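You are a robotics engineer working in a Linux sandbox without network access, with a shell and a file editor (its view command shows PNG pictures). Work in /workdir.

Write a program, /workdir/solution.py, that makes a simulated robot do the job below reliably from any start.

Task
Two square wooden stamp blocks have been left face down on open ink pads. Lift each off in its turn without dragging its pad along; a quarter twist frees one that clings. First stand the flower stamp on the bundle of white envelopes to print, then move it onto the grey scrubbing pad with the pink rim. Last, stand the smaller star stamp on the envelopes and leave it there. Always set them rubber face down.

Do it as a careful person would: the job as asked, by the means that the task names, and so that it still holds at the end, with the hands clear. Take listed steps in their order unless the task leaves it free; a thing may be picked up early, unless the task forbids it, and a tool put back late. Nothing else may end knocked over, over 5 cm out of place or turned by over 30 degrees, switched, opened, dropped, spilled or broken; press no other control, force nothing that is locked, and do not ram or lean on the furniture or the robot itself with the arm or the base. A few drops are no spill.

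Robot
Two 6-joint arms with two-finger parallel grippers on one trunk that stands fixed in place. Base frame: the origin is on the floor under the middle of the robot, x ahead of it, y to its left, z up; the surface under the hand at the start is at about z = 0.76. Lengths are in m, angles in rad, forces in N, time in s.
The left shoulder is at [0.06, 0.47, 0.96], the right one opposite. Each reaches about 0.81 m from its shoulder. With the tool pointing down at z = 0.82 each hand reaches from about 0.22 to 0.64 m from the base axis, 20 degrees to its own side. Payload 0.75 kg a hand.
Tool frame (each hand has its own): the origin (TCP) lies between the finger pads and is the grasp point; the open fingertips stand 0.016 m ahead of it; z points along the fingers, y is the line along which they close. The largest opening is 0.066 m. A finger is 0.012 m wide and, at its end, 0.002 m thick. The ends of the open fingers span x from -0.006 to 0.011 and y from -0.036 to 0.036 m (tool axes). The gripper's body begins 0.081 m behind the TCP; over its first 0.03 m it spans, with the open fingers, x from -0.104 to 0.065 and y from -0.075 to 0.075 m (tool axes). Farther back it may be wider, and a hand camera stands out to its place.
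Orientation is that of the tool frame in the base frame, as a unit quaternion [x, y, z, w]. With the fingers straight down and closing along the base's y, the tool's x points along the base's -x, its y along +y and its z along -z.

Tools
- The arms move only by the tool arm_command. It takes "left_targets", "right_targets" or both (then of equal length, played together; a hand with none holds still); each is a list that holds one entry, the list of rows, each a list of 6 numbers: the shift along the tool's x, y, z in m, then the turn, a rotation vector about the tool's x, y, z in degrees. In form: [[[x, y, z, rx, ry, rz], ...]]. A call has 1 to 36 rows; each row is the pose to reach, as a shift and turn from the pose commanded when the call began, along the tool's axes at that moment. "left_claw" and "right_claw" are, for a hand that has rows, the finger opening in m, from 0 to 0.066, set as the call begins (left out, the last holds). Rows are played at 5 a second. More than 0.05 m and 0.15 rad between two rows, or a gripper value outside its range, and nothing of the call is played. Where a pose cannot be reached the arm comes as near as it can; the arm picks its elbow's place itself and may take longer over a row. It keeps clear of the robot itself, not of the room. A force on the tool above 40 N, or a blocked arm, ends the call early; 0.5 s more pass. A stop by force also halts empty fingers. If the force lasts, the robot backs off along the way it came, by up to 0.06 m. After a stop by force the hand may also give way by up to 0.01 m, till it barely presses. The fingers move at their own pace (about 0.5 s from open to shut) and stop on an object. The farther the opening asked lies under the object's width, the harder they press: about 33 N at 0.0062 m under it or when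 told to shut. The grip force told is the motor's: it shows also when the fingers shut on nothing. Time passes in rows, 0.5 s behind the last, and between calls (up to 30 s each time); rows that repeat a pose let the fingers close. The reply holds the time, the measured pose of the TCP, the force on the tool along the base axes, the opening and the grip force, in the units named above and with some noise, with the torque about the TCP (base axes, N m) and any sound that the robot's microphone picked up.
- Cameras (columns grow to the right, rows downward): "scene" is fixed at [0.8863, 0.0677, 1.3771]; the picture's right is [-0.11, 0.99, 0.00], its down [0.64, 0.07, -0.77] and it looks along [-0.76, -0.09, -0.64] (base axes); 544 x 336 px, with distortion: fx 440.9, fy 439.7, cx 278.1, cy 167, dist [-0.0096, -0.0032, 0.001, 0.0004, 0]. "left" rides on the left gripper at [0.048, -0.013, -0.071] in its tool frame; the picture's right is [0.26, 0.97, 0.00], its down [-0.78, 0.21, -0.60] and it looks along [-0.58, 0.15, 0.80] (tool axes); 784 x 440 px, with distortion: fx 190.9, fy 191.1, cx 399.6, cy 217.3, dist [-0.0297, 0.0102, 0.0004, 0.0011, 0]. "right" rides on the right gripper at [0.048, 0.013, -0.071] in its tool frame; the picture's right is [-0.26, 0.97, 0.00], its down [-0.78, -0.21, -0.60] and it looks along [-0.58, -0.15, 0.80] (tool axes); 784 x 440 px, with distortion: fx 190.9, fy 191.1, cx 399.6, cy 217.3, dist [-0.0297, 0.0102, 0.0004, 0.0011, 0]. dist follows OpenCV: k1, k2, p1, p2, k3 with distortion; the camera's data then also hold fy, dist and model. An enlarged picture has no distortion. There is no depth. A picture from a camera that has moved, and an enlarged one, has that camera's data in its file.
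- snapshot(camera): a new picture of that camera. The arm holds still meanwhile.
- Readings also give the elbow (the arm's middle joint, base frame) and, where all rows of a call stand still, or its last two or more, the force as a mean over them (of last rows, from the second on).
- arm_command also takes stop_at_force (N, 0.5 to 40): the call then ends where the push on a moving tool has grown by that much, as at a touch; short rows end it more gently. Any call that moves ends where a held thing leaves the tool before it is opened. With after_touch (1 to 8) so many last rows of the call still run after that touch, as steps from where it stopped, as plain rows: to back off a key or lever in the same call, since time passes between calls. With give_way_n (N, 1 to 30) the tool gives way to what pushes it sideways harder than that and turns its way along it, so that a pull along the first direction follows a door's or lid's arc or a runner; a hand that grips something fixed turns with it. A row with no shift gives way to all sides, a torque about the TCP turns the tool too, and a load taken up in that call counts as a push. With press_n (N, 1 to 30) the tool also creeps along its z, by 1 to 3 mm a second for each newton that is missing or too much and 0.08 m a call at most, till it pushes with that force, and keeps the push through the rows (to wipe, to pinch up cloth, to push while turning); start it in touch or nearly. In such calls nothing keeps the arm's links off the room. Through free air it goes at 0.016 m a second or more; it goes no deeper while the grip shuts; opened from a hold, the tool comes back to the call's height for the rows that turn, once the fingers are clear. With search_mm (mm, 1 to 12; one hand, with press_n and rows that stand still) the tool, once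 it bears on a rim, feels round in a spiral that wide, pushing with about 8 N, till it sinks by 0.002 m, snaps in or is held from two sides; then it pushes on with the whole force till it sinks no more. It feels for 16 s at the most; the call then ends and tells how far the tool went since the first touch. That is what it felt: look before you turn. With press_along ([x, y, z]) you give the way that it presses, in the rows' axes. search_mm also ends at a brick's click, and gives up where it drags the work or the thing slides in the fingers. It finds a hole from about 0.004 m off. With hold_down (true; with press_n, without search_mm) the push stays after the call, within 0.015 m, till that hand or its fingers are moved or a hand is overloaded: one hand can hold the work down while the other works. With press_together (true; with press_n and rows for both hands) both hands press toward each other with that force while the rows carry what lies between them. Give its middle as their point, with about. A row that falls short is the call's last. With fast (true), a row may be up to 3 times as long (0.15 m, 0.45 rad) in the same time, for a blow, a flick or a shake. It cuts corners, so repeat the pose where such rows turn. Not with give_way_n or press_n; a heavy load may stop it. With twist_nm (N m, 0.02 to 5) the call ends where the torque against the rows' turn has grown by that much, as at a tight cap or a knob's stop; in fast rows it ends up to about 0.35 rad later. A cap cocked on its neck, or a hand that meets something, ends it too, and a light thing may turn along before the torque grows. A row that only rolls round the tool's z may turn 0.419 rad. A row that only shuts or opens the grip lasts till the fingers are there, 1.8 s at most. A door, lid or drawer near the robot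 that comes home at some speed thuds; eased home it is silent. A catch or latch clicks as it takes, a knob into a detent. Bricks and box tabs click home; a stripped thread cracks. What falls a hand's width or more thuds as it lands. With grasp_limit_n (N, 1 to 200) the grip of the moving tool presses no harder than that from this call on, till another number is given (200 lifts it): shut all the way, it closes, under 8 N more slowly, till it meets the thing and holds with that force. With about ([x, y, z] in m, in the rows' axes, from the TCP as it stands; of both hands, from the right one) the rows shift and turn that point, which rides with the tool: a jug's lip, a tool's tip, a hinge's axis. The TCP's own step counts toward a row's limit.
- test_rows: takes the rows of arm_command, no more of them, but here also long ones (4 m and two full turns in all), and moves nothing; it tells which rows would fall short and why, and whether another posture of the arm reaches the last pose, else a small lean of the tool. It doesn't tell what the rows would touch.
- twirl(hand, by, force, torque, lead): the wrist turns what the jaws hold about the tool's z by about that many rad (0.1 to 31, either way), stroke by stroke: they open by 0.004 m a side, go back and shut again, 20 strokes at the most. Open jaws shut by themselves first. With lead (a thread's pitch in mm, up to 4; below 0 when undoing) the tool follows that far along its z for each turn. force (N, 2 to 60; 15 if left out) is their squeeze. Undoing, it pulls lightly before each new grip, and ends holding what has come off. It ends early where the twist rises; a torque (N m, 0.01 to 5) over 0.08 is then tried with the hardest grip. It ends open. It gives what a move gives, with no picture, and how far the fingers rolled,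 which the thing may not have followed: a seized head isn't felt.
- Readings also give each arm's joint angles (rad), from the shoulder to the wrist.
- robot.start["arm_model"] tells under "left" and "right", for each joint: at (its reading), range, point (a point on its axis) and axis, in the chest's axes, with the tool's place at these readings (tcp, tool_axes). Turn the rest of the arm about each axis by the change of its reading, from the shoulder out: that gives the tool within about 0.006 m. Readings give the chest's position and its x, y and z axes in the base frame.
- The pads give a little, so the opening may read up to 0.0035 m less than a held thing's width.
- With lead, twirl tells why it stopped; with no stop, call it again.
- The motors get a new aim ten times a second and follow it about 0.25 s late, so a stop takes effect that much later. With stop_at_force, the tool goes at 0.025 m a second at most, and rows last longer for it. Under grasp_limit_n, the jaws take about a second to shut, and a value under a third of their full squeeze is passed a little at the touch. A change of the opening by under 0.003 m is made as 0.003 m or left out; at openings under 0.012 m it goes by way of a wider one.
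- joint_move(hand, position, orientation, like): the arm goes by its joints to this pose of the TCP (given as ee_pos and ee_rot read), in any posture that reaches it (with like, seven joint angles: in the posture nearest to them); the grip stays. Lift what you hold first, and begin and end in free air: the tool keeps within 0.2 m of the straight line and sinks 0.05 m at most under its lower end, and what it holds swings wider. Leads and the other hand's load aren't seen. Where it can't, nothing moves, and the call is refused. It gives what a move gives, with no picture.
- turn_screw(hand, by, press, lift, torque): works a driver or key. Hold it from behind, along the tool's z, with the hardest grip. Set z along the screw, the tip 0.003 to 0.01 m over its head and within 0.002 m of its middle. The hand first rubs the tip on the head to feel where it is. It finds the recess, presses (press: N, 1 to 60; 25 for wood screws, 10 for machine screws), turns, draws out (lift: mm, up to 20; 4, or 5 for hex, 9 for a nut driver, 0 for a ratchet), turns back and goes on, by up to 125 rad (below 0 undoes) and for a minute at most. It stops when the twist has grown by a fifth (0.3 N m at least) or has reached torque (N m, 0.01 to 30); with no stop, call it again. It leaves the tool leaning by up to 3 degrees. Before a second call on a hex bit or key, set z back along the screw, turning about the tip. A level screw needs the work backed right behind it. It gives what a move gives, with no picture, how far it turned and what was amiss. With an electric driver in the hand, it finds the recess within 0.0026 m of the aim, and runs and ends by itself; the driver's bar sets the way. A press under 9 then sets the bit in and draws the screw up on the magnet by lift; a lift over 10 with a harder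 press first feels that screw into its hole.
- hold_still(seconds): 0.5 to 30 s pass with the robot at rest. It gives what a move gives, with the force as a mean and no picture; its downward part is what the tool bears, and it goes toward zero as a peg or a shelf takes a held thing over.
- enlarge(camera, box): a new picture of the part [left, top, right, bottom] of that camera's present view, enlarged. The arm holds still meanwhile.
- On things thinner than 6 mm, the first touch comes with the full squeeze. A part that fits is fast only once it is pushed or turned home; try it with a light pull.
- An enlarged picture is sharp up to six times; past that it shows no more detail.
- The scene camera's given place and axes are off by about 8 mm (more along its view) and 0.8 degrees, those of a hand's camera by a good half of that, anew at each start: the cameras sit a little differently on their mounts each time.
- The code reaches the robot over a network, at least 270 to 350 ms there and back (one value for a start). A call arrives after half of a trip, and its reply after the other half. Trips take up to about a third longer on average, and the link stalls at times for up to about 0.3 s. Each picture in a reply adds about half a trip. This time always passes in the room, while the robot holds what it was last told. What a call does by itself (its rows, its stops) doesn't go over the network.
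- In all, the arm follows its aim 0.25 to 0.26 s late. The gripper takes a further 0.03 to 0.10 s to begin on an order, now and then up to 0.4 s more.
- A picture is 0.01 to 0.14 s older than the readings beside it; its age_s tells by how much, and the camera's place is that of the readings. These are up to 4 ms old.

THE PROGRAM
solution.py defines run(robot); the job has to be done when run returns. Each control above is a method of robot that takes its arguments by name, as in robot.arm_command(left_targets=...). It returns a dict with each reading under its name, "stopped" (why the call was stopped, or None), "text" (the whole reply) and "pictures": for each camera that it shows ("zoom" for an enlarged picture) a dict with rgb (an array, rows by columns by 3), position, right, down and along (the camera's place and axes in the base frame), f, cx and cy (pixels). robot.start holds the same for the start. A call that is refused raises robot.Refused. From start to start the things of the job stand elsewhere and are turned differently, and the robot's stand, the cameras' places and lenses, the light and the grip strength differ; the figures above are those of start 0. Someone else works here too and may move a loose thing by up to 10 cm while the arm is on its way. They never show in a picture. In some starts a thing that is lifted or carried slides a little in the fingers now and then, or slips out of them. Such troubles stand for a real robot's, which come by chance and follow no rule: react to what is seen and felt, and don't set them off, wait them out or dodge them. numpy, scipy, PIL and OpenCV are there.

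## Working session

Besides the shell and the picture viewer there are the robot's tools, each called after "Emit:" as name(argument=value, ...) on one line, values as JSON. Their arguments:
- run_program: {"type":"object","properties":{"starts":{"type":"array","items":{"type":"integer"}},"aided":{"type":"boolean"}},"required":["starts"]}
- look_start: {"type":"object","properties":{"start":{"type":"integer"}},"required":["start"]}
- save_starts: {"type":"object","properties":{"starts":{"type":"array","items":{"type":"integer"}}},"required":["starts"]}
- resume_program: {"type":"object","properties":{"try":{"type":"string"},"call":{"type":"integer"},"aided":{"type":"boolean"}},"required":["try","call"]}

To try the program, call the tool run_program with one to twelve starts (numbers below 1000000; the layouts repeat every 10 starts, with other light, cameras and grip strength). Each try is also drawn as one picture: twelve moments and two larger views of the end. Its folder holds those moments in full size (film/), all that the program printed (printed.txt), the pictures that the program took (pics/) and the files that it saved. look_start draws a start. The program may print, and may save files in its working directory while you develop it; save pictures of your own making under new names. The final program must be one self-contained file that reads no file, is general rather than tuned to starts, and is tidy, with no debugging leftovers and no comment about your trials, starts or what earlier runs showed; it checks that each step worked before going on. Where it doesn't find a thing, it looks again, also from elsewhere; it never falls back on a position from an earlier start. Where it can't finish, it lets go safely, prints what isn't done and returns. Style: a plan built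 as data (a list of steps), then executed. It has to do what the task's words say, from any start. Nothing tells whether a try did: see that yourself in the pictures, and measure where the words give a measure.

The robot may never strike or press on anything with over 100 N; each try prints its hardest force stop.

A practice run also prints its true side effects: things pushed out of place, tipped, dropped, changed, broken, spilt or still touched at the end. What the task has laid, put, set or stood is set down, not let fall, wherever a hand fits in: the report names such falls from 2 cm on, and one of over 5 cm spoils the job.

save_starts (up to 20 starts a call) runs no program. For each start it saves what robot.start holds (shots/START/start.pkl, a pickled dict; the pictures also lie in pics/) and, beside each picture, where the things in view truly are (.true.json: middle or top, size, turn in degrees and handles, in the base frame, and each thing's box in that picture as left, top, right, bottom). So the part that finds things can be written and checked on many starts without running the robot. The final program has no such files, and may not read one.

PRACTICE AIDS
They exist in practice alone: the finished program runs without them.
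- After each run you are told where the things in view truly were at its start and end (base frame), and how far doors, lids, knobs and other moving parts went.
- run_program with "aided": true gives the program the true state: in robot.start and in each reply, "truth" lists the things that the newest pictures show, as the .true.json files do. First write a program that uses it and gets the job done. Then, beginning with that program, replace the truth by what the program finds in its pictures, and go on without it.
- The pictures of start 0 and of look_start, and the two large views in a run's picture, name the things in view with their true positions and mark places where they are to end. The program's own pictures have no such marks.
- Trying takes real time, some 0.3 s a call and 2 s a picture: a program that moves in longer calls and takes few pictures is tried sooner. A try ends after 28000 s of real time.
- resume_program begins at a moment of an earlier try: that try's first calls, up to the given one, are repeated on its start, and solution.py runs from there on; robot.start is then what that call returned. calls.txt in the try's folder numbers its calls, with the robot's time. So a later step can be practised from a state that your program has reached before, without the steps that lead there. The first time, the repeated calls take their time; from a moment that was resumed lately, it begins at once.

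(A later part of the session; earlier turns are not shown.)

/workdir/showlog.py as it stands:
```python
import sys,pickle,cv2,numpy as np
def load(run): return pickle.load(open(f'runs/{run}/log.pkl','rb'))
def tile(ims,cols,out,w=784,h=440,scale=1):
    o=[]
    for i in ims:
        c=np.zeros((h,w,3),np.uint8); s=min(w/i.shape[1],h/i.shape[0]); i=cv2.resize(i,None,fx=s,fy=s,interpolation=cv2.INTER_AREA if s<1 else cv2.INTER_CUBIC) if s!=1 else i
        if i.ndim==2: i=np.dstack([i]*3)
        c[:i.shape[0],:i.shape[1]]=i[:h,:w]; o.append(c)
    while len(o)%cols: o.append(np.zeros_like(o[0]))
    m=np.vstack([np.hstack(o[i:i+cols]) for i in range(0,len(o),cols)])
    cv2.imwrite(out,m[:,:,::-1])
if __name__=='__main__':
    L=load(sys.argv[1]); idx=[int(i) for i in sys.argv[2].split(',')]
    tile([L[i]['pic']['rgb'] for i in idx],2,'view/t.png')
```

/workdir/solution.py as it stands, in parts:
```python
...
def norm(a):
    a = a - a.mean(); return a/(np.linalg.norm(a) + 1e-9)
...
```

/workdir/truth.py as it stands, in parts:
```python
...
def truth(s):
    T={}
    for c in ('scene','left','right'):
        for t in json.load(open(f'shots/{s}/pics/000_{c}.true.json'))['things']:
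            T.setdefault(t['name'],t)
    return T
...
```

```bash
cd /workdir; cat > t3.py <<'E'
import pickle,numpy as np
np.set_printoptions(precision=1,suppress=True,linewidth=200)
D=pickle.load(open('runs/005_start1/plant.pkl','rb'))
prev=None
for i,d in enumerate(D):
    if i<30 or 45<=i<60: print(d['h'][0],str(d['tag']).ljust(5),'lag',((d['qc']-d['q'])*1e3).round(0),'moved',((d['q']-prev)*1e3).round(0) if prev is not None else '','tau',d['tau'],'fk err',(d['fk']-d['p'])*1e3)
    prev=d['q']
import matplotlib
E
python3 t3.py 2>&1 | cut -c1-170
```

```text
l jm    lag [-1. -4. -2. -7. -6.  8.] moved  tau [ 0.3 -1.7 -0.9  0.2  0.2  0. ] fk err [-0.3 -0.1 -0.5]
l 0.02  lag [  5. -26. -18.   1.   9.   8.] moved [14.  2.  0. 12.  5. 20.] tau [-0.3  1.8  1.6 -0.2  0.2 -0.1] fk err [-0.1 -0.   0.1]
l 0.04  lag [  4. -44.  -7.   4.  -1.   4.] moved [ 21.  -2. -27.  17.  30.  24.] tau [-0.4  3.1  1.9 -0.2 -0.1 -0.1] fk err [0.3 0.2 0.4]
l 0.06  lag [  5. -46.  -8.   3.  -0.   8.] moved [ 19. -18. -15.  21.  19.  16.] tau [-0.4  3.5  2.3 -0.2 -0.  -0.1] fk err [-0.1  0.2 -0.2]
l 0.08  lag [  6. -46.  -8.   3.  -0.   4.] moved [ 19. -20. -16.  20.  20.  24.] tau [-0.8  3.3  2.  -0.4 -0.2 -0.1] fk err [-0.1  0.2 -0.7]
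l 0.1   lag [  5. -46.  -8.   2.   3.   8.] moved [ 21. -20. -16.  21.  17.  16.] tau [-0.5  3.8  2.8 -0.3  0.2 -0.1] fk err [ 0.2 -0.  -0. ]
l hold  lag [  3. -45.  -5.   2.   1.   8.] moved [ 2. -1. -3.  0.  2.  0.] tau [ 0.2  2.4  1.  -0.1 -0.5 -0.1] fk err [-0.4 -0.3 -0.3]
l 0.08  lag [ -1. -25.  -3.  -0.  -0.  -3.] moved [-16.   0.  14. -18. -19.  -9.] tau [ 0.2 -1.8 -3.4  0.2 -1.4  0.1] fk err [-0.2  0.1 -0.9]
l 0.06  lag [ -0.  -5. -11.  -3.   8.   1.] moved [-21.   0.  24. -17. -28. -24.] tau [ 0.5 -2.5 -2.6  0.2 -0.6  0.1] fk err [-0.4  0.  -0.8]
l 0.04  lag [ 2. -4. -4. -7. -1.  7.] moved [-22.  19.   9. -16. -11. -26.] tau [ 0.3 -2.6 -2.2  0.2 -0.3  0.1] fk err [-0.2 -0.8  0. ]
l 0.02  lag [-0. -3.  0. -1. -4. -4.] moved [-18.  19.  12. -26. -17.  -9.] tau [ 0.8 -2.2 -1.5  0.3 -0.1  0.1] fk err [ 0.3 -0.4 -0.1]
l 0     lag [-3. -2. -7. -3. -1. -8.] moved [-17.  19.  23. -18. -23. -16.] tau [ 0.2 -2.6 -2.2  0.1 -0.3  0.1] fk err [-0.5 -0.  -0.2]
l -0.02 lag [-4. -1. -5. -1. -2. -2.] moved [-19.  19.  14. -22. -19. -26.] tau [ 0.6 -2.6 -2.4  0.2 -0.5  0.1] fk err [-0.3 -0.  -0.2]
l -0.04 lag [-4. -2. -4. -0. -3. -6.] moved [-20.  21.  15. -21. -19. -16.] tau [ 0.7 -2.4 -1.6  0.3  0.1  0.1] fk err [ 0.1 -0.4  0. ]
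l hold  lag [-4. -4. -6.  2. -3. -6.] moved [ 0.  2.  2. -2.  0.  0.] tau [ 0.4 -1.7 -0.6  0.3  0.4  0.1] fk err [-0.  -0.3 -0.2]
l jm    lag [  3. -31.  -1.   7.  -2. -12.] moved [ 398.   -2.   80.  181. -388. -707.] tau [ 0.4 -0.5 -3.9  0.1 -2.  -0. ] fk err [ 0.1 -0.4  0.6]
l 0.02  lag [  2. -41. -12.  -1.   2.   1.] moved [ 21. -10.  -5.  28.  16.   7.] tau [ 0.   3.9  2.5 -0.1  0.5 -0.1] fk err [ 0.4  0.1 -0.1]
l 0.04  lag [ -1. -45.  -4.   6.  -2.  -6.] moved [ 23. -16. -24.  13.  24.  27.] tau [-0.7  3.8  2.7 -0.4  0.5 -0.1] fk err [-0.2 -0.4  0.2]
l 0.06  lag [  5. -42. -11.   2.   2.   8.] moved [ 14. -23.  -9.  24.  16.   6.] tau [-0.7  4.8  3.3 -0.4  0.6 -0.1] fk err [ 0.4  0.1 -0.3]
l 0.08  lag [  4. -40. -15.   1.   5.   3.] moved [ 21. -22. -12.  21.  17.  25.] tau [-0.3  3.9  2.7 -0.3  0.4 -0.1] fk err [-0.2 -0.3 -0.4]
l 0.1   lag [  7. -44. -12.  -2.  -3.   9.] moved [ 17. -16. -19.  23.  28.  14.] tau [-0.6  4.4  3.  -0.4  0.4 -0.1] fk err [-0.3  0.1 -0.1]
l hold  lag [  7. -42.  -8.  -2.  -3.   9.] moved [ 0. -2. -4.  0.  0.  0.] tau [-0.1  3.3  1.5 -0.3 -0.2 -0.1] fk err [ 0.5 -0.  -0. ]
l 0.08  lag [ -1. -22.  -8.  -4.   1.  -0.] moved [-12.   0.  16. -18. -24. -11.] tau [ 0.5 -1.2 -3.   0.3 -1.3  0.1] fk err [ 0.1  0.2 -0.3]
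l 0.06  lag [ 0. -4.  1. -3. -8. -5.] moved [-21.   2.   7. -21. -11. -15.] tau [ 0.5 -2.8 -2.5  0.4 -0.5  0.1] fk err [ 0.4 -0.   0.2]
l 0.04  lag [  3.  -7.   3. -11.  -7.  12.] moved [-23.  23.  14. -12. -21. -37.] tau [-0.1 -2.8 -2.5  0.2 -0.6  0.1] fk err [ 0.1  0.2 -0.4]
l 0.02  lag [ 0. -6.  5. -7. -8.  2.] moved [-17.  19.  14. -24. -19. -10.] tau [ 0.6 -3.1 -2.5  0.3 -0.6  0.1] fk err [-0.2 -0.  -0.3]
l 0     lag [ 1. -3. -3. -7.  0.  9.] moved [-21.  17.  24. -20. -28. -27.] tau [-0.  -2.6 -1.9  0.1 -0.4  0. ] fk err [ 0.2 -0.   0. ]
l -0.02 lag [ -3.   3. -13.   1.   8. -10.] moved [-16.  14.  26. -28. -28.  -1.] tau [ 0.7 -2.7 -2.6  0.3 -0.7  0.1] fk err [ 0.4 -0.3  0.5]
l -0.04 lag [-1. -2. -8. -2.  2. -5.] moved [-22.  25.  11. -17. -14. -25.] tau [ 0.2 -3.1 -2.5  0.2 -0.5  0.1] fk err [ 0.3 -0.2 -0.2]
l hold  lag [ -1.  -2. -11.  -2.   3.  -5.] moved [ 0.  0.  3.  0. -1.  0.] tau [ 0.2 -2.3 -1.7  0.2 -0.3  0.1] fk err [-0.3 -0.7  0.2]
r jm    lag [-1. -5.  2. -3. -4.  1.] moved [-119.  227. -492.  -82.   97.  637.] tau [ 0.1 -2.7 -2.5  0.  -0.4  0.1] fk err [ 0.2 -0.2 -0.4]
r 0.02  lag [  5. -25. -14.   4.   9.   7.] moved [14.  0.  0. 13.  7. 14.] tau [-0.   2.1  2.1  0.   0.4 -0. ] fk err [-0.1  0.2 -0.2]
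r 0.04  lag [  8. -39. -18.  -2.   9.   9.] moved [ 17.  -6. -12.  26.  20.  18.] tau [-0.2  4.5  3.2 -0.1  0.2 -0.1] fk err [ 0.2 -0.3  0.2]
r 0.06  lag [  3. -40. -16.  -3.   7.   3.] moved [ 25. -19. -18.  21.  22.  26.] tau [ 0.2  2.2 -0.6  0.1 -1.2  0. ] fk err [ 0.2  0.3 -0.2]
r 0.08  lag [  2. -45. -10.  -0.  -3.   0.] moved [ 21. -15. -22.  17.  30.  23.] tau [ 0.   3.8  2.5 -0.  -0.1 -0. ] fk err [-0.8 -0.  -0.9]
r 0.1   lag [  3. -44. -10.   4.   1.   5.] moved [ 19. -21. -16.  16.  16.  15.] tau [-0.4  3.3  1.8 -0.2 -0.4 -0.1] fk err [-0.  -0.6 -0.7]
r hold  lag [  1. -40.  -6.   4.   1.   5.] moved [ 2. -4. -4.  0.  0.  0.] tau [-0.   2.5  1.4 -0.1 -0.3 -0.1] fk err [-0.1  0.2  0.5]
r 0.08  lag [ -8. -20.   1.   2.  -0. -10.] moved [-11.   0.   9. -18. -19.  -5.] tau [ 0.4 -1.5 -3.6  0.2 -1.7  0.1] fk err [ 0.1 -0.1  0.3]
r 0.06  lag [-0. -7.  3. -6. -0.  1.] moved [-28.   7.  14. -12. -20. -31.] tau [-0.1 -2.8 -2.5 -0.1 -0.3  0. ] fk err [ 0.2 -0.4 -0.2]
r 0.04  lag [-5. -3.  1. -2. -5. -5.] moved [-15.  16.  18. -24. -15. -14.] tau [ 0.5 -2.6 -2.7  0.2 -0.6  0. ] fk err [-0.8  0.2 -0.3]
r 0.02  lag [-4. -5.  5. -3. -5. -2.] moved [-21.  22.  12. -19. -20. -23.] tau [ 0.3 -2.6 -2.4  0.2 -0.4  0.1] fk err [-0.4 -0.  -0.2]
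r 0     lag [-4. -6.  4. -2. -6. -3.] moved [-20.  21.  17. -21. -19. -19.] tau [ 0.5 -2.6 -2.3  0.1 -0.4  0.1] fk err [ 0.2 -0.3  0. ]
r -0.02 lag [-0. -6.  4. -6. -4.  2.] moved [-24.  20.  16. -16. -22. -25.] tau [ 0.4 -2.7 -2.4  0.2 -0.3  0.1] fk err [-0.3 -0.3  0. ]
r -0.04 lag [  1. -12.  15.  -5. -10.   4.] moved [-21.  26.   5. -21. -14. -22.] tau [ 0.2 -2.2 -1.5  0.1  0.   0.1] fk err [ 0.2 -0.4 -0.4]
r hold  lag [  1. -14.  13.  -5. -10.   4.] moved [0. 2. 2. 0. 0. 0.] tau [ 0.2 -1.6 -0.3  0.1  0.5  0.1] fk err [-0.5 -0.2 -0.7]
Traceback (most recent call last):
  File "/workdir/t3.py", line 8, in <module>
    import matplotlib
ModuleNotFoundError: No module named 'matplotlib'
```

```bash
mkdir -p /workdir/src; cd /workdir/src; cat > a_head.py <<'E'
"""Print with two rubber stamps and put them away.

The flower stamp goes from its ink pad onto the envelopes and from there onto the
scrubbing pad; the star stamp goes from its ink pad onto the envelopes.

The arms' readings are several millimetres and degrees off, so every grasp and every
set-down is aimed with the camera of the hand that does it. Lengths are in metres,
headings and tilts in degrees, joint angles in radians.
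"""
from dataclasses import dataclass
from itertools import product

import cv2
import numpy as np
from scipy.spatial.transform import Rotation


# ---------------------------------------------------------------- the things of the job

@dataclass(frozen=True)
class Stamp:
    name: str
    side: float
    points: int             # how often the motif on its top repeats in a full turn
    height: float = 0.024


@dataclass(frozen=True)
class Slab:
    name: str
    length: float
    width: float
    height: float = 0.014


FLOWER = Stamp("flower stamp", 0.046, 6)
STAR = Stamp("star stamp", 0.038, 5)
ENVELOPES = Slab("envelopes", 0.224, 0.114)
SCRUBBER = Slab("scrubbing pad", 0.135, 0.095)
INK_PAD = Slab("ink pad", 0.096, 0.069, 0.015)

TABLE_Z = 0.76
WORK_AREA = ((0.14, 0.68), (-0.42, 0.42))


class Setback(Exception):
    """A step went wrong in a way that a fresh attempt may mend."""


# ---------------------------------------------------------------- geometry

UP = np.array([0.0, 0.0, 1.0])


def turn(axis, degrees):
    return Rotation.from_euler(axis, degrees, degrees=True).as_matrix()


def rotvec(matrix):
    return Rotation.from_matrix(matrix).as_rotvec()


def from_rotvec(vector):
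    return cv2.Rodrigues(np.asarray(vector, float))[0]


def wrap(degrees, period=360.0):
    return (degrees + period / 2) % period - period / 2


def bearing(vector):
    return float(np.degrees(np.arctan2(vector[1], vector[0])))


def levelling(normal):
    """The shortest rotation that makes this direction point up."""
    axis = np.cross(normal, UP)
    return from_rotvec(axis / max(np.linalg.norm(axis), 1e-9) * np.arccos(np.clip(normal[2], -1, 1)))


def tool_axes(heading, tilt):
    """Fingers down, then swung forward by the tilt toward the heading."""
    return turn("z", heading) @ turn("y", -tilt) @ np.diag([-1.0, 1.0, -1.0])


def plane_grid(xs, ys):
    x, y = np.meshgrid(xs, ys)
    return np.stack([x, y, np.zeros_like(x)], axis=-1)


@dataclass
class Pose:
    """A place and its axes; for a thing, the middle of its top face."""
    at: np.ndarray
    axes: np.ndarray

    def __matmul__(self, other):
        return Pose(self.point(other.at), self.axes @ other.axes)

    def inverse(self):
        return Pose(-self.axes.T @ self.at, self.axes.T)

    def point(self, local):
        return self.at + np.asarray(local) @ self.axes.T

    def local(self, point):
        return (np.asarray(point) - self.at) @ self.axes

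    def shifted(self, shift):
        return Pose(self.at + shift, self.axes)

    def turned(self, rotation, about):
        return Pose(about + rotation @ (self.at - about), rotation @ self.axes)

    def towards(self, other, step, angle):
        """Even steps along the straight way to the other pose, which is the last."""
        shift, spin = other.at - self.at, rotvec(other.axes @ self.axes.T)
        count = int(np.ceil(max(np.linalg.norm(shift) / step, np.linalg.norm(spin) / angle, 1)))
        return [Pose(self.at + shift * k / count, from_rotvec(spin * k / count) @ self.axes)
                for k in range(1, count + 1)]

    @property
    def heading(self):
        return bearing(self.axes[:, 0])

    @property
    def slope(self):
        return float(np.degrees(np.arccos(np.clip(self.axes[2, 2], -1, 1))))


E
cat > d_arm.py <<'E'
# ---------------------------------------------------------------- one arm

OPEN = 0.066
JOINTS = [0, 1, 3, 4, 5, 6]     # the third of the seven readings is a dummy
SHOULDER = 1


class Kinematics:
    def __init__(self, start, side):
        model = start["arm_model"][side]
        chest = Pose(np.array(start["chest position"]), np.array(start["chest axes"]).T)
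        self.zero = np.array(model["at"])[JOINTS]
        self.limits = np.array(model["range"])[JOINTS].T
        self.points = chest.point(np.array(model["point"])[JOINTS])
        self.axes = np.array(model["axis"])[JOINTS] @ chest.axes.T
        self.axes /= np.linalg.norm(self.axes, axis=1, keepdims=True)
        self.tool = Pose(chest.point(model["tcp"]), orthonormal(chest.axes @ np.array(model["tool_axes"]).T))
        self.shoulder = self.points[SHOULDER]
        self.hand_length = float(np.linalg.norm(self.tool.at - self.points[4]))
        self.arm_length = float(np.linalg.norm(self.points[2] - self.points[1])
                                + np.linalg.norm(self.points[4] - self.points[2]))

    def forward(self, joints):
        """The tool's pose and the Jacobian."""
        link, points, axes = Pose(np.zeros(3), np.eye(3)), [], []
        for axis, point, angle in zip(self.axes, self.points, joints - self.zero):
            points.append(link.point(point))
            axes.append(link.axes @ axis)
            rotation = from_rotvec(axis * angle)
            link = link @ Pose(point - rotation @ point, rotation)
        tool = link @ self.tool
        return tool, np.vstack([np.cross(axes, tool.at - np.array(points)).T, np.array(axes).T])

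    def inverse(self, pose, joints):
        """The joint angles for a pose, in the posture of the given ones."""
        for _ in range(40):
            tool, jacobian = self.forward(joints)
            error = np.r_[pose.at - tool.at, cv2.Rodrigues(pose.axes @ tool.axes.T)[0].ravel()]
            if np.abs(error).max() < 1e-4:
                return joints
            step = np.linalg.solve(jacobian.T @ jacobian + 1e-6 * np.eye(6), jacobian.T @ error)
            joints = np.clip(joints + step * min(1.0, 0.3 / np.abs(step).max()), *self.limits)
        raise Setback("a pose is out of the arm's reach")


class Arm:
    """Moves one hand. All poses here are as the robot reads them."""

    def __init__(self, robot, side):
        self.robot, self.side = robot, side
        self.model = Kinematics(robot.start, side)
        self.note(robot.start)
        self.command = self.pose
        self.command_known = False
        # Friction keeps the shoulder behind its aim, by far more on the way up.
        self.lag = {"rising": -0.042, "sinking": -0.004}
        self.shoulder_way = "sinking"

    def note(self, reply):
        self.pose = Pose(np.array(reply[f"{self.side}_ee_pos"]),
                         Rotation.from_quat(reply[f"{self.side}_ee_rot"]).as_matrix())
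        self.posture = reply[f"{self.side}_joint angles"]
        self.joints = np.array(self.posture)[JOINTS]
        self.width = reply[f"{self.side}_width"]

    def anchor(self):
        """In free air: command an absolute pose, so that later rows start from a known one."""
        if self.command_known:
            return
        pose = self.pose
        try:
            self.note(self.robot.joint_move(
                hand=self.side, position=pose.at.tolist(), like=self.posture,
                orientation=Rotation.from_matrix(pose.axes).as_quat().tolist()))
        except self.robot.Refused:
            return
        self.command, self.command_known = pose, True

    def play(self, aims, **options):
        for first in range(0, len(aims), 36):
            batch = aims[first:first + 36]
            rows = [np.r_[row.at, np.degrees(rotvec(row.axes))].tolist()
                    for row in (self.command.inverse() @ aim for aim in batch)]
            reply = self.robot.arm_command(**{f"{self.side}_targets": [rows]}, **options)
            self.note(reply)
            self.command = batch[-1]
            if reply["stopped"]:
                self.lose_command()
                raise Setback(f"the {self.side} arm was stopped: {reply['stopped']}")

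    def lose_command(self):
        self.command, self.command_known = self.pose, False

    def follow(self, path, free=True):
        """Go along the poses, with the shoulder's lag added to its aim."""
        joints, shoulder, aims = self.joints, self.joints[SHOULDER], [self.command]
        turned_at = shoulder
        for pose in path:
            joints = self.model.inverse(pose, joints)
            if abs(joints[SHOULDER] - shoulder) > 0.002:
                way = "rising" if joints[SHOULDER] < shoulder else "sinking"
                if way != self.shoulder_way:
                    self.shoulder_way, turned_at = way, shoulder
                shoulder = joints[SHOULDER]
            aim = joints + self.lag[self.shoulder_way] * np.eye(6)[SHOULDER]
            aims += aims[-1].towards(self.model.forward(aim)[0], 0.048, 0.145)
        self.play(aims[1:] + aims[-1:])
        if np.linalg.norm(self.pose.at - path[-1].at) > 0.03:
            self.lose_command()
            raise Setback(f"the {self.side} arm fell short of its aim")
        if free and self.command_known and abs(shoulder - turned_at) > 0.03:
            lag = aim[SHOULDER] - self.joints[SHOULDER]
            self.lag[self.shoulder_way] += np.clip(0.4 * (lag - self.lag[self.shoulder_way]), -0.005, 0.005)

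    def move(self, *poses, step=0.03, free=True):
        """Go straight from pose to pose, so far in each row."""
        path = [self.pose]
        for pose in poses:
            path += path[-1].towards(pose, step, 0.12)
        self.follow(path[1:], free)

    def settle(self, pose, step=0.015, tolerance=0.0025):
        """Go to a pose and take out what the soft joints leave over."""
        aim = pose
        for _ in range(4):
            self.move(aim, step=step)
            miss = pose.at - self.pose.at
            if np.linalg.norm(miss) < tolerance:
                return
            aim = aim.shifted(0.7 * miss)

    def claw(self, width):
        self.play([self.command] * 4, **{f"{self.side}_claw": width})


E
python3 - <<'E'
p='/workdir/src/a_head.py'; s=open(p).read()
s=s.replace('''def wrap(''','''def orthonormal(matrix):
    u, _, vt = np.linalg.svd(matrix)
    return u @ vt


def wrap(''')
open(p,'w').write(s)
E
cat > b_view.py <<'E'
# ---------------------------------------------------------------- pictures

class View:
    """A picture together with the pose and lens of its camera."""

    def __init__(self, picture):
        self.rgb = picture["rgb"].astype(np.float32)
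        self.size = np.array(self.rgb.shape[1::-1])
        self.camera = Pose(np.array(picture["position"], float),
                           orthonormal(np.column_stack([picture["right"], picture["down"], picture["along"]])))
        self.focal = np.array([picture["f"], picture.get("fy", picture["f"])])
        self.centre = np.array([picture["cx"], picture["cy"]])
        self.distortion = picture.get("dist", np.zeros(5))

    def project(self, points):
        local = self.camera.local(points)
        depth = np.maximum(local[..., 2], 1e-6)
        x, y = local[..., 0] / depth, local[..., 1] / depth
        k1, k2, p1, p2, k3 = self.distortion
        r2 = np.minimum(x * x + y * y, 9.0)
        radial = 1 + r2 * (k1 + r2 * (k2 + r2 * k3))
        pixels = np.stack([x * radial + 2 * p1 * x * y + p2 * (r2 + 2 * x * x),
                           y * radial + 2 * p2 * x * y + p1 * (r2 + 2 * y * y)], axis=-1)
        pixels = np.clip(pixels * self.focal + self.centre, -1e4, 1e4)
        return np.where(depth[..., None] > 0.01, pixels, -1e4)

    def shows(self, points):
        pixels = self.project(points)
        return ((pixels >= 0) & (pixels <= self.size - 1)).all(axis=-1)

    def sample(self, points):
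        """The colours at a grid of points; black outside the picture."""
        return pick(self.rgb, self.project(points))

    def onto_level(self, point, z):
        """Where the line of sight through the point meets the level z."""
        ray = point - self.camera.at
        return self.camera.at + ray * (z - self.camera.at[2]) / ray[2]

    def box_around(self, point, radius):
        """The part of the picture to enlarge in order to see this spot."""
        half = radius * self.focal[0] / max(self.camera.local(point)[2], 0.03)
        half = np.clip(half * self.size / self.size[1], self.size / 12, self.size / 2)
        middle = np.clip(self.project(point), half, self.size - half)
        return [int(v) for v in (*(middle - half), *(middle + half))]


def pick(image, pixels):
    pixels = pixels.astype(np.float32)
    return cv2.remap(image, pixels[..., 0], pixels[..., 1], cv2.INTER_LINEAR)


def blur(image, sigma):
    return cv2.GaussianBlur(image, (0, 0), sigma)


def brightness(rgb):
    return rgb[..., :2].mean(axis=-1)


# ---------------------------------------------------------------- the fingers in their own camera

FINGERTIP = np.array([0.0025, 0.0, 0.016])      # the middle between the fingers' ends, in tool axes


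def finger_edges(width):
    """Points on the six edges that outline the two fingertips, and the edges' directions."""
    corners = np.array([[0.0091, 0.0104, -0.02], [0.0051, 0.0024, 0], [0.0051, 0.0004, 0],
                        [-0.0051, 0.0004, 0], [-0.0091, 0.0004, -0.02]]) + [0, width / 2, 0]
    along = np.linspace(0.1, 0.9, 12)[:, None]
    points, directions = [], []
    for side, first in product((-1, 1), (0, 2, 3)):
        start, end = FINGERTIP + corners[first:first + 2] * [1, side, 1]
        points.append(start + along * (end - start))
        directions.append(np.tile(side * (start - end), (len(along), 1)))
    return np.vstack(points), np.vstack(directions)


def find_mount(view, tool, width):
    """How far a hand's camera sits from its given place, in its own axes.

    That is the shift which lays the fingertips' outline over their dark shape in the
    picture. None if one of the edges does not stand out against what lies behind it.
    """
    points, directions = finger_edges(width)
    points, directions = tool.point(points), directions @ tool.axes.T
    tangents = view.project(points + 0.01 * directions) - view.project(points)
    millimetre = view.focal[0] / 100
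    outward = millimetre * tangents[:, ::-1] * [1, -1] / np.linalg.norm(tangents, axis=1, keepdims=True)
    light = np.log(view.rgb[..., 0] + 15)

    def contrast(shifts, reach):
        pixels = view.project(points - (shifts @ view.camera.axes.T)[:, None])
        image = blur(light, 0.6 * reach * millimetre)
        return np.clip(pick(image, pixels + reach * outward) - pick(image, pixels - reach * outward), -0.7, 0.7)

    best = np.zeros(3)
    for spans, step, reach in (((0.016, 0.016, 0.036), 0.0015, 1.5), ((0.003,) * 3, 0.0004, 0.6),
                               ((0.0008,) * 3, 0.0001, 0.4)):
        shifts = best + np.array(list(product(*(np.arange(-span, span + 1e-9, step) for span in spans))))
        best = shifts[contrast(shifts, reach).mean(axis=1).argmax()]
    edges = contrast(best[None], 0.8).reshape(6, -1).mean(axis=1)
    return best if edges.min() > 0.3 else None


E
cat > c1_stamp.py <<'E'
# ---------------------------------------------------------------- finding a stamp by its motif

def draw_motif(stamp, half, cells, angle=0.0):
    """The picture on the stamp's top, dark on light, over a square of that half size."""
    ticks = ((np.arange(4 * cells) + 0.5) / (2 * cells) - 1) * half
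    x, y = np.meshgrid(ticks, ticks)
    radius, sector = np.hypot(x, y), np.pi / stamp.points
    phase = np.abs((np.arctan2(y, x) - np.radians(angle) + sector) % (2 * sector) - sector)
    x, y = radius * np.cos(phase), radius * np.sin(phase)
    if stamp is FLOWER:
        ink = (radius < 0.00455) | (np.abs(np.hypot(x - 0.0119, y) - 0.00565) < 0.0005)
    else:
        tip, notch = 0.01525, 0.0065
        ink = (x - tip) * notch * np.sin(sector) + y * (tip - notch * np.cos(sector)) < 0
    return cv2.resize((~ink).astype(np.float32), (cells, cells), interpolation=cv2.INTER_AREA)


def label_half(stamp):
    return stamp.side / 2 - 0.0033


def motif_candidates(view, stamp, around, span, count=3):
    """Rough poses at which the picture, laid flat about a pose, resembles the motif."""
    cell = 0.001
    ticks = np.arange(-span, span, cell)
    flat = blur(brightness(view.sample(around.point(plane_grid(ticks, ticks)))), 0.8)
    found = []
    for scale, angle in product((0.8, 0.9, 1.0, 1.1, 1.22), np.arange(0, 360 / stamp.points, 12)):
        cells = 2 * round(0.92 * label_half(stamp) * scale / cell)
        template = blur(draw_motif(stamp, cells * cell / scale / 2, cells, angle), 0.8)
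        _, score, _, corner = cv2.minMaxLoc(cv2.matchTemplate(flat, template, cv2.TM_CCOEFF_NORMED))
        seen = around.point([*((np.array(corner) + (cells - 1) / 2) * cell - span), 0])
        found.append((score, seen, Pose(view.camera.at + (seen - view.camera.at) / scale,
                                        around.axes @ turn("z", angle))))
    chosen = []
    for score, seen, pose in sorted(found, key=lambda entry: -entry[0]):
        if score > 0.35 and all(np.linalg.norm(seen - other) > 0.004 for other, _ in chosen):
            chosen.append((seen, pose))
    return [pose for _, pose in chosen[:count]]


def align_motif(view, stamp, pose):
    """Refine all six freedoms of a rough pose; gives the pose and its likeness, up to 1."""
    cells, half = 64, label_half(stamp)
    ticks = ((np.arange(cells) + 0.5) / cells * 2 - 1) * half
    grid = plane_grid(ticks, ticks)
    disc = np.linalg.norm(grid, axis=-1) < half
    motif, first_axes = draw_motif(stamp, half, cells), pose.axes
    units = np.array([1e-4] * 3 + [6e-3] * 3)
    grey = brightness(view.rgb)

    def detail(image, sigma):
        image = blur(image, sigma)
        values = (image - blur(image, 9))[disc]
        return (values - values.mean()) / (values.std() * np.sqrt(values.size) + 1e-9)

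    def nudged(change):
        return Pose(pose.at + change[:3], from_rotvec(change[3:]) @ pose.axes)

    for sigma, stiffness in ((2.5, 0.3), (1.0, 0.03)):
        wanted = detail(motif, sigma)

        def misfit(trial):
            seen = detail(pick(grey, view.project(trial.point(grid))), sigma)
            return np.r_[seen - wanted, stiffness * trial.axes[:, 2] @ first_axes[:, :2]]

        for _ in range(15):
            slopes = np.column_stack([(misfit(nudged(unit)) - misfit(nudged(-unit))) / 2 for unit in np.diag(units)])
            step = -np.linalg.solve(slopes.T @ slopes + 1e-6 * np.eye(6), slopes.T @ misfit(pose))
            pose = nudged(step * units)
            if np.abs(step).max() < 0.1:
                break
    return pose, 1 - float((misfit(pose)[:-2] ** 2).sum()) / 2


def square_up(view, stamp, pose):
    """Of the turns that leave the motif the same, take the one whose square fits the block."""
    along = np.linspace(-0.42, 0.42, 15) * stamp.side

    def outline_contrast(axes):
        total = 0.0
        for quarter in range(4):
            strips = plane_grid(along, stamp.side / 2 + np.array([-0.003, 0.002]))
            inner, outer = np.log(view.sample(Pose(pose.at, axes @ turn("z", 90 * quarter)).point(strips)) + 15)
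            yellower = (inner - outer) @ [0.5, 0.5, -1.0]
            total += np.clip(np.abs(inner - outer).mean(axis=-1) + 2 * np.abs(yellower), 0, 0.6).mean()
            total -= np.abs(inner - np.median(inner, axis=0)).mean()
        return total

    turns = [pose.axes @ turn("z", 360 / stamp.points * k) for k in range(stamp.points)]
    return Pose(pose.at, max(turns, key=outline_contrast))


def find_stamp(view, stamp, around, span):
    """The pose of a stamp that shows its motif within the span about a pose, or None."""
    for rough in motif_candidates(view, stamp, around, span):
        pose, likeness = align_motif(view, stamp, rough)
        if likeness > (0.9 if stamp is FLOWER else 0.96) and np.linalg.norm(pose.at - rough.at) < 0.2:
            return square_up(view, stamp, pose)
    return None


E
cat > x_exp1.py <<'E'
import pickle
np.set_printoptions(precision=4, suppress=True)
class Spy:
    def __init__(s, robot):
        s._r = robot; s.start = robot.start; s.Refused = robot.Refused; s.truth = {}; s.last = {}; s.log = []; s.tag = ''; s._note(robot.start)
    def _note(s, r):
        for t in r.get('truth') or []: s.truth[t['name']] = t
        s.last.update({k: v for k, v in r.items() if k.startswith(('left_', 'right_', 'clock'))})
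    def __getattr__(s, name):
        def call(**kw):
            r = getattr(s._r, name)(**kw); s._note(r)
            if r.get('stopped'): print('STOP', r['stopped'], r['text'][:200])
            for c, p in r.get('pictures', {}).items():
                s.log.append(dict(tag=s.tag, cam=kw.get('camera'), zoom=c == 'zoom', pic=p, state=dict(s.last), truth=dict(s.truth)))
            return r
        return call
    def top(s, n):
        t = s.truth[n]; return Pose(np.array([*t['centre'][:2], t['foot_top_z'][1]]), turn('z', t['yaw']))
    def say(s, *names): return ' '.join(f"{n[:4]} {s.truth[n]['centre']} {s.truth[n]['yaw']:.0f} {s.truth[n]['tilt']}" for n in names)
def run(robot):
    R = Spy(robot)
    try: job(R)
    finally: pickle.dump(R.log, open('log.pkl', 'wb'))
def job(R):
    arms = {h: Arm(R, h) for h in ('left', 'right')}; mount = {}; lean = {h: np.eye(3) for h in arms}
    park = lambda h: Pose(np.array([.32, .33 if h == 'left' else -.33, 1.02]), tool_axes(0, 0))
    def look(h, tag):
        R.tag = tag; v = View(R.snapshot(camera=h)['pictures'][h]); v.camera = v.camera.shifted(v.camera.axes @ mount.get(h, np.zeros(3))).turned(lean[h], arms[h].pose.at)
        R.log[-1]['camera'] = (v.camera.at, v.camera.axes); return v
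    def read(h, p): return Pose(p.at, lean[h].T @ p.axes)
    def radial(h, p): return bearing(p - arms[h].model.shoulder)
    def ok(h, p, az, t): 
        w = p - .2*tool_axes(az, t)[:, 2]; return np.linalg.norm((w - arms[h].model.shoulder)[:2]) < .575 and abs(wrap(az - radial(h, p))) < 80
    for h, a in arms.items(): a.anchor(); a.move(park(h))
    R.tag = 'parked'; R.snapshot(camera='scene'); look('left', 'parked'); look('right', 'parked')
    for stamp, pad, tname in ((FLOWER, 'blue ink pad', 'bundle of envelopes'), (FLOWER, 'bundle of envelopes', 'stamp scrubbing pad'), (STAR, 'red ink pad', 'bundle of envelopes')):
      for attempt in range(2):
        S, T = R.top(stamp.name), R.top(tname)
        t, _, h, az = min((t, abs(wrap(az - radial(h, S.at))), h, az) for h in arms for t in range(0, 50, 5) for az in wrap(S.heading + 90*np.arange(4)) if ok(h, S.at, az, t) and ok(h, T.at, radial(h, T.at), t))
        a = arms[h]; print('==', stamp.name, h, az, t, S.at, T.at)
        try:
            a.move(read(h, Pose(T.at + [0, 0, .12] - .02*turn('z', radial(h, T.at))[:, 0], tool_axes(radial(h, T.at), t)))); v = look(h, 'target')
            if h not in mount: mount[h] = find_mount(v, a.pose, a.width); print('mount', mount[h])
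            if mount[h] is None: mount[h] = np.zeros(3)
            for up in (.075, .035, 0):
                az = az + wrap(S.heading - az, 90); ax = tool_axes(az, t); d = .018 - .006*np.sin(np.radians(t))
                G = Pose(S.at - d*UP + turn('z', az)[:, 0]*d/2*np.tan(np.radians(t)) - ax @ FINGERTIP, ax)
                a.settle(read(h, G.shifted(up*UP)), step=.03 if up > .05 else .012, tolerance=.0025 if up < .05 else 1)
                v = look(h, f'pre {stamp.name}'); S2 = find_stamp(v, stamp, S, .12 if up > .05 else .04)
                if S2 is None: print('not seen', up, R.say(stamp.name)); continue
                if up:
                    L = levelling(S2.axes[:, 2]); lean[h] = L @ lean[h]; S = S2.turned(L, a.pose.at)
                print('  seen', up, 'slope %.1f' % S2.slope, ((S2.turned(levelling(S2.axes[:, 2]), a.pose.at).at - R.top(stamp.name).at)*1e3).round(1), 'head %.1f' % wrap(S2.heading - R.top(stamp.name).heading, 90), 'miss', ((a.pose.at - G.at - up*UP)*1e3).round(1))
            print('  before', R.say(stamp.name, pad)); a.claw(0.0); v = look(h, 'closed'); print('  closed', a.width, R.say(stamp.name, pad)); G = a.pose
            a.move(G.shifted(.016*UP), step=.005); v = look(h, 'lifted'); print('  lifted', ((a.pose.at - G.at)*1e3).round(1), R.say(stamp.name, pad), a.lag)
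            def held():
                tool = Pose(a.pose.at, lean[h] @ a.pose.axes); s = find_stamp(v, stamp, tool @ inhand, .035)
                if s is None: print('  held not seen'); return inhand
                n = tool.inverse() @ s; print('  held', ((n.at - inhand.at)*1e3).round(1), 'slope %.1f' % s.slope); return n
            inhand = Pose(G.at, lean[h] @ G.axes).inverse() @ S; inhand = held()
            az2 = radial(h, T.at)
            if tname[0] == 'b' and stamp is FLOWER: az2 += wrap(radial('right', T.at) - az2, 90)
            def place():
                P = Pose(T.at + stamp.height*UP, turn('z', az2 + S.heading - az)); k = min(range(4), key=lambda k: np.linalg.norm(rotvec((P @ Pose(np.zeros(3), turn('z', 90*k)) @ inhand.inverse()).axes @ tool_axes(az2, t).T)))
                return read(h, P @ Pose(np.zeros(3), turn('z', 90*k)) @ inhand.inverse())
            a.move(place().shifted(.018*UP), step=.015); v = look(h, 'over ' + tname); R.snapshot(camera='scene'); inhand = held()
            T2 = R.top(tname); print('  over', R.say(stamp.name, tname), 'moved' if np.linalg.norm(T2.at - T.at) > .005 else ''); T = T2
            P = place(); a.settle(P.shifted(.012*UP))
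            for down in (.004, .008, .012):
                a.move(P.shifted(-down*UP), step=.005, free=False); print('  down', down, ((a.pose.at - P.at)*1e3).round(1), R.last[h + '_contact_force'], R.say(stamp.name))
                if a.pose.at[2] - P.at[2] + down > .006: break
            a.claw(OPEN); a.move(a.pose.shifted(.075*UP), step=.012); look(h, 'placed'); print('  placed', R.say(stamp.name, tname))
            a.move(a.pose.shifted(.04*UP), park(h)); break
        except Setback as e:
            print('SETBACK', e, a.width, R.say(stamp.name)); a.claw(OPEN); a.move(a.pose.shifted(.06*UP)); look(h, 'dropped'); a.anchor(); a.move(park(h)); R.snapshot(camera='scene'); print(R.say(stamp.name, pad))
E
cat a_head.py b_view.py c1_stamp.py d_arm.py x_exp1.py > ../solution.py; python3 -c "import sys; sys.path.insert(0,'/workdir'); import solution"
```

```text
(no output)
```

Emit:
run_program(starts=[1], aided=true)

```text
start 1: the program ran to its end; ended at 117 s after 78 calls; force stops 0; side effects: envelopes was pushed out of place; picture: runs/006_start1/film.png
truly, at the start (base frame, m): flower stamp middle [0.47, 0.17, 0.787], turned -90.0 degrees; bundle of envelopes middle [0.311, 0.123, 0.767], turned 71.0 degrees; stamp scrubbing pad middle [0.328, -0.147, 0.767], turned -142.0 degrees; star stamp middle [0.48, 0.04, 0.787], turned -90.0 degrees; blue ink pad middle [0.47, 0.17, 0.768], turned -90.0 degrees; ink roller middle [0.567, -0.17, 0.767], turned -90.0 degrees; red ink pad middle [0.48, 0.04, 0.768], turned -90.0 degrees; white card with a blue corner middle [0.589, 0.276, 0.761], its own corners [[0.52, 0.331, 0.76], [0.519, 0.223, 0.76], [0.659, 0.222, 0.76], [0.659, 0.33, 0.76]], 100% lying open; blending tool for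 blue ink middle [0.603, 0.194, 0.773], turned -84.0 degrees; rubber roller middle [0.635, -0.17, 0.776], turned to 1.8 degrees (shut 0.0, open 360.0); craft heat tool middle [0.596, -0.285, 0.785], turned -90.0 degrees; blue foam pad middle [0.642, 0.199, 0.779], turned -84.0 degrees; heat tool switch middle [0.655, -0.286, 0.815], turned to -12.0 degrees (shut -12.0, open 12.0)
truly, at the end (base frame, m): flower stamp middle [0.331, -0.149, 0.786], turned -133.0 degrees; bundle of envelopes middle [0.239, 0.115, 0.767], turned 86.0 degrees; stamp scrubbing pad middle [0.329, -0.146, 0.767], turned -142.0 degrees; star stamp middle [0.243, 0.121, 0.786], turned -55.0 degrees; embosser lever middle [0.567, -0.49, 0.875], turned to -0.0 degrees (shut 0.0, open 33.0); blue ink pad middle [0.47, 0.17, 0.768], turned -90.0 degrees; white card with a blue corner middle [0.589, 0.276, 0.761], its own corners [[0.52, 0.331, 0.76], [0.519, 0.223, 0.76], [0.659, 0.222, 0.76], [0.659, 0.33, 0.76]], 100% lying open; craft heat tool middle [0.596, -0.285, 0.785], turned -90.0 degrees; ink roller middle [0.567, -0.17, 0.767], turned -90.0 degrees; heat tool switch middle [0.655, -0.286, 0.815], turned to -12.0 degrees (shut -12.0, open 12.0); seal embosser middle [0.587, -0.49, 0.803], turned -90.0 degrees; embosser die middle [0.61, -0.49, 0.783], slid to -0.0 (shut 0.0, open 0.008); red ink pad middle [0.466, 0.045, 0.768], turned -88.0 degrees; rubber roller middle [0.635, -0.17, 0.776], turned to 1.8 degrees (shut 0.0, open 360.0)
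truly, parts that move: rubber roller turns from 0 (shut) to 360 (open) degrees: 1.8 at the start, 1.8 to 1.8 on the way, 1.8 at the end; heat tool switch turns from -12 (shut) to 12 (open) degrees: -12 at the start, -12 to -12 on the way, -12 at the end; embosser lever turns from 0 (shut) to 33 (open) degrees: -0 at the start, -0 to -0 on the way, -0 at the end; embosser die slides from 0 (shut) to 8 (open) mm: -0 at the start, -0 to -0 on the way, -0 at the end
 head -4.7 miss [-0.9 -0.4  1. ]
  before flow [0.47, 0.17, 0.787] -90 0 blue [0.47, 0.17, 0.768] -90 0
  closed 0.0447 flow [0.47, 0.169, 0.788] -90 0 blue [0.47, 0.17, 0.768] -90 0
  lifted [-3.3  2.8  7.9] flow [0.466, 0.172, 0.796] -90 1 blue [0.47, 0.17, 0.768] -90 0 {'rising': np.float64(-0.037000000000000005), 'sinking': np.float64(-0.004876342367716558)}
  held [-0.1 -1.  -1.3] slope 0.8
  held [ 0.9  0.1 16.7] slope 42.9
  over flow [0.323, 0.125, 0.793] -108 43 bund [0.247, 0.12, 0.767] 81 0 moved
  down 0.004 [ 4.2 -1.   5.3] [2.5, 1.5, 15.8] flow [0.255, 0.119, 0.792] -109 17
  placed flow [0.258, 0.118, 0.786] -109 0 bund [0.244, 0.121, 0.767] 83 0
== flower stamp right 71.0 15 [0.258 0.118 0.798] [ 0.328 -0.147  0.774]
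mount [ 0.0042  0.0015 -0.0005]
not seen 0.075 flow [0.258, 0.118, 0.786] -109 0
  seen 0.035 slope 1.6 [-4.7  5.7  3.8] head 2.7 miss [ 0.1 -0.6 -1.4]
  seen 0 slope 0.1 [-4.8  5.7  4.1] head 2.7 miss [ 2.3 -0.3  0.5]
  before flow [0.258, 0.118, 0.786] -109 0 bund [0.244, 0.121, 0.767] 83 0
  closed 0.0447 flow [0.26, 0.118, 0.786] -109 1 bund [0.244, 0.121, 0.767] 83 0
  lifted [-0.8 -3.6  5. ] flow [0.259, 0.114, 0.791] -109 1 bund [0.244, 0.12, 0.767] 83 0 {'rising': np.float64(-0.037000000000000005), 'sinking': np.float64(-0.009295014174523048)}
  held [-0.1 -2.2 -0.8] slope 0.6
  held [-1.4  0.4  6.4] slope 1.3
  over flow [0.331, -0.149, 0.796] -132 1 stam [0.328, -0.147, 0.767] -142 0 
  down 0.004 [0.3 3.1 2.8] [-0.8, 0.3, 12.5] flow [0.331, -0.149, 0.786] -133 0
  placed flow [0.331, -0.149, 0.786] -133 0 stam [0.329, -0.146, 0.767] -142 0
== star stamp left -89.99999999999999 15 [0.48  0.04  0.799] [0.244 0.12  0.774]
not seen 0.075 star [0.48, 0.04, 0.787] -90 0
  seen 0.035 slope 0.9 [-2.3 -2.9  1.3] head -4.3 miss [-1.3 -0.   0. ]
  seen 0 slope 0.3 [-2.6 -3.3  1.6] head -4.4 miss [-0.4  1.1 -1.2]
  before star [0.48, 0.04, 0.787] -90 0 red  [0.48, 0.04, 0.768] -90 0
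  closed 0.0367 star [0.479, 0.04, 0.788] -90 0 red  [0.48, 0.04, 0.768] -90 0
  lifted [-3.2  3.8  1.8] star [0.476, 0.043, 0.789] -90 1 red  [0.478, 0.041, 0.768] -90 0 {'rising': np.float64(-0.03343794877272761), 'sinking': np.float64(-0.00835474897457418)}
  held [-1.2 -0.9 -0.1] slope 1.4
  held [-3.7 -0.6 -2.3] slope 0.9
  over star [0.249, 0.123, 0.803] -57 1 bund [0.244, 0.12, 0.767] 83 0 
  down 0.004 [ 0.8 -1.6  2.7] [-2.2, 3.0, 15.5] star [0.249, 0.124, 0.786] -57 0
  placed star [0.243, 0.121, 0.786] -55 0 bund [0.239, 0.115, 0.767] 86 0
```

```bash
cd /workdir; head -7 runs/006_start1/printed.txt | cut -c1-200; python3 - <<'E'
from showlog import *
L=load('006_start1'); print([(i,e['tag'],e['cam']) for i,e in enumerate(L)])
tile([L[i]['pic']['rgb'] for i in (3,7,8,9,13,18)],2,'view/t.png',700,393)
E
```

```text
== flower stamp left 0.0 0 [0.47  0.17  0.799] [0.311 0.123 0.774]
mount [-0.0021  0.0056  0.0068]
not seen 0.075 flow [0.47, 0.17, 0.787] -90 0
  seen 0.035 slope 0.9 [-0.2 -1.7  1.2] head -4.6 miss [-0.7  1.2 -1. ]
  seen 0 slope 0.2 [-0.2 -2.4  1.8] head -4.7 miss [-0.9 -0.4  1. ]
  before flow [0.47, 0.17, 0.787] -90 0 blue [0.47, 0.17, 0.768] -90 0
  closed 0.0447 flow [0.47, 0.169, 0.788] -90 0 blue [0.47, 0.17, 0.768] -90 0
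[(0, 'parked', 'scene'), (1, 'parked', 'left'), (2, 'parked', 'right'), (3, 'target', 'left'), (4, 'pre flower stamp', 'left'), (5, 'pre flower stamp', 'left'), (6, 'pre flower stamp', 'left'), (7, 'closed', 'left'), (8, 'lifted', 'left'), (9, 'over bundle of envelopes', 'left'), (10, 'over bundle of envelopes', 'scene'), (11, 'placed', 'left'), (12, 'target', 'right'), (13, 'pre flower stamp', 'right'), (14, 'pre flower stamp', 'right'), (15, 'pre flower stamp', 'right'), (16, 'closed', 'right'), (17, 'lifted', 'right'), (18, 'over stamp scrubbing pad', 'right'), (19, 'over stamp scrubbing pad', 'scene'), (20, 'placed', 'right'), (21, 'target', 'left'), (22, 'pre star stamp', 'left'), (23, 'pre star stamp', 'left'), (24, 'pre star stamp', 'left'), (25, 'closed', 'left'), (26, 'lifted', 'left'), (27, 'over bundle of envelopes', 'left'), (28, 'over bundle of envelopes', 'scene'), (29, 'placed', 'left')]
```

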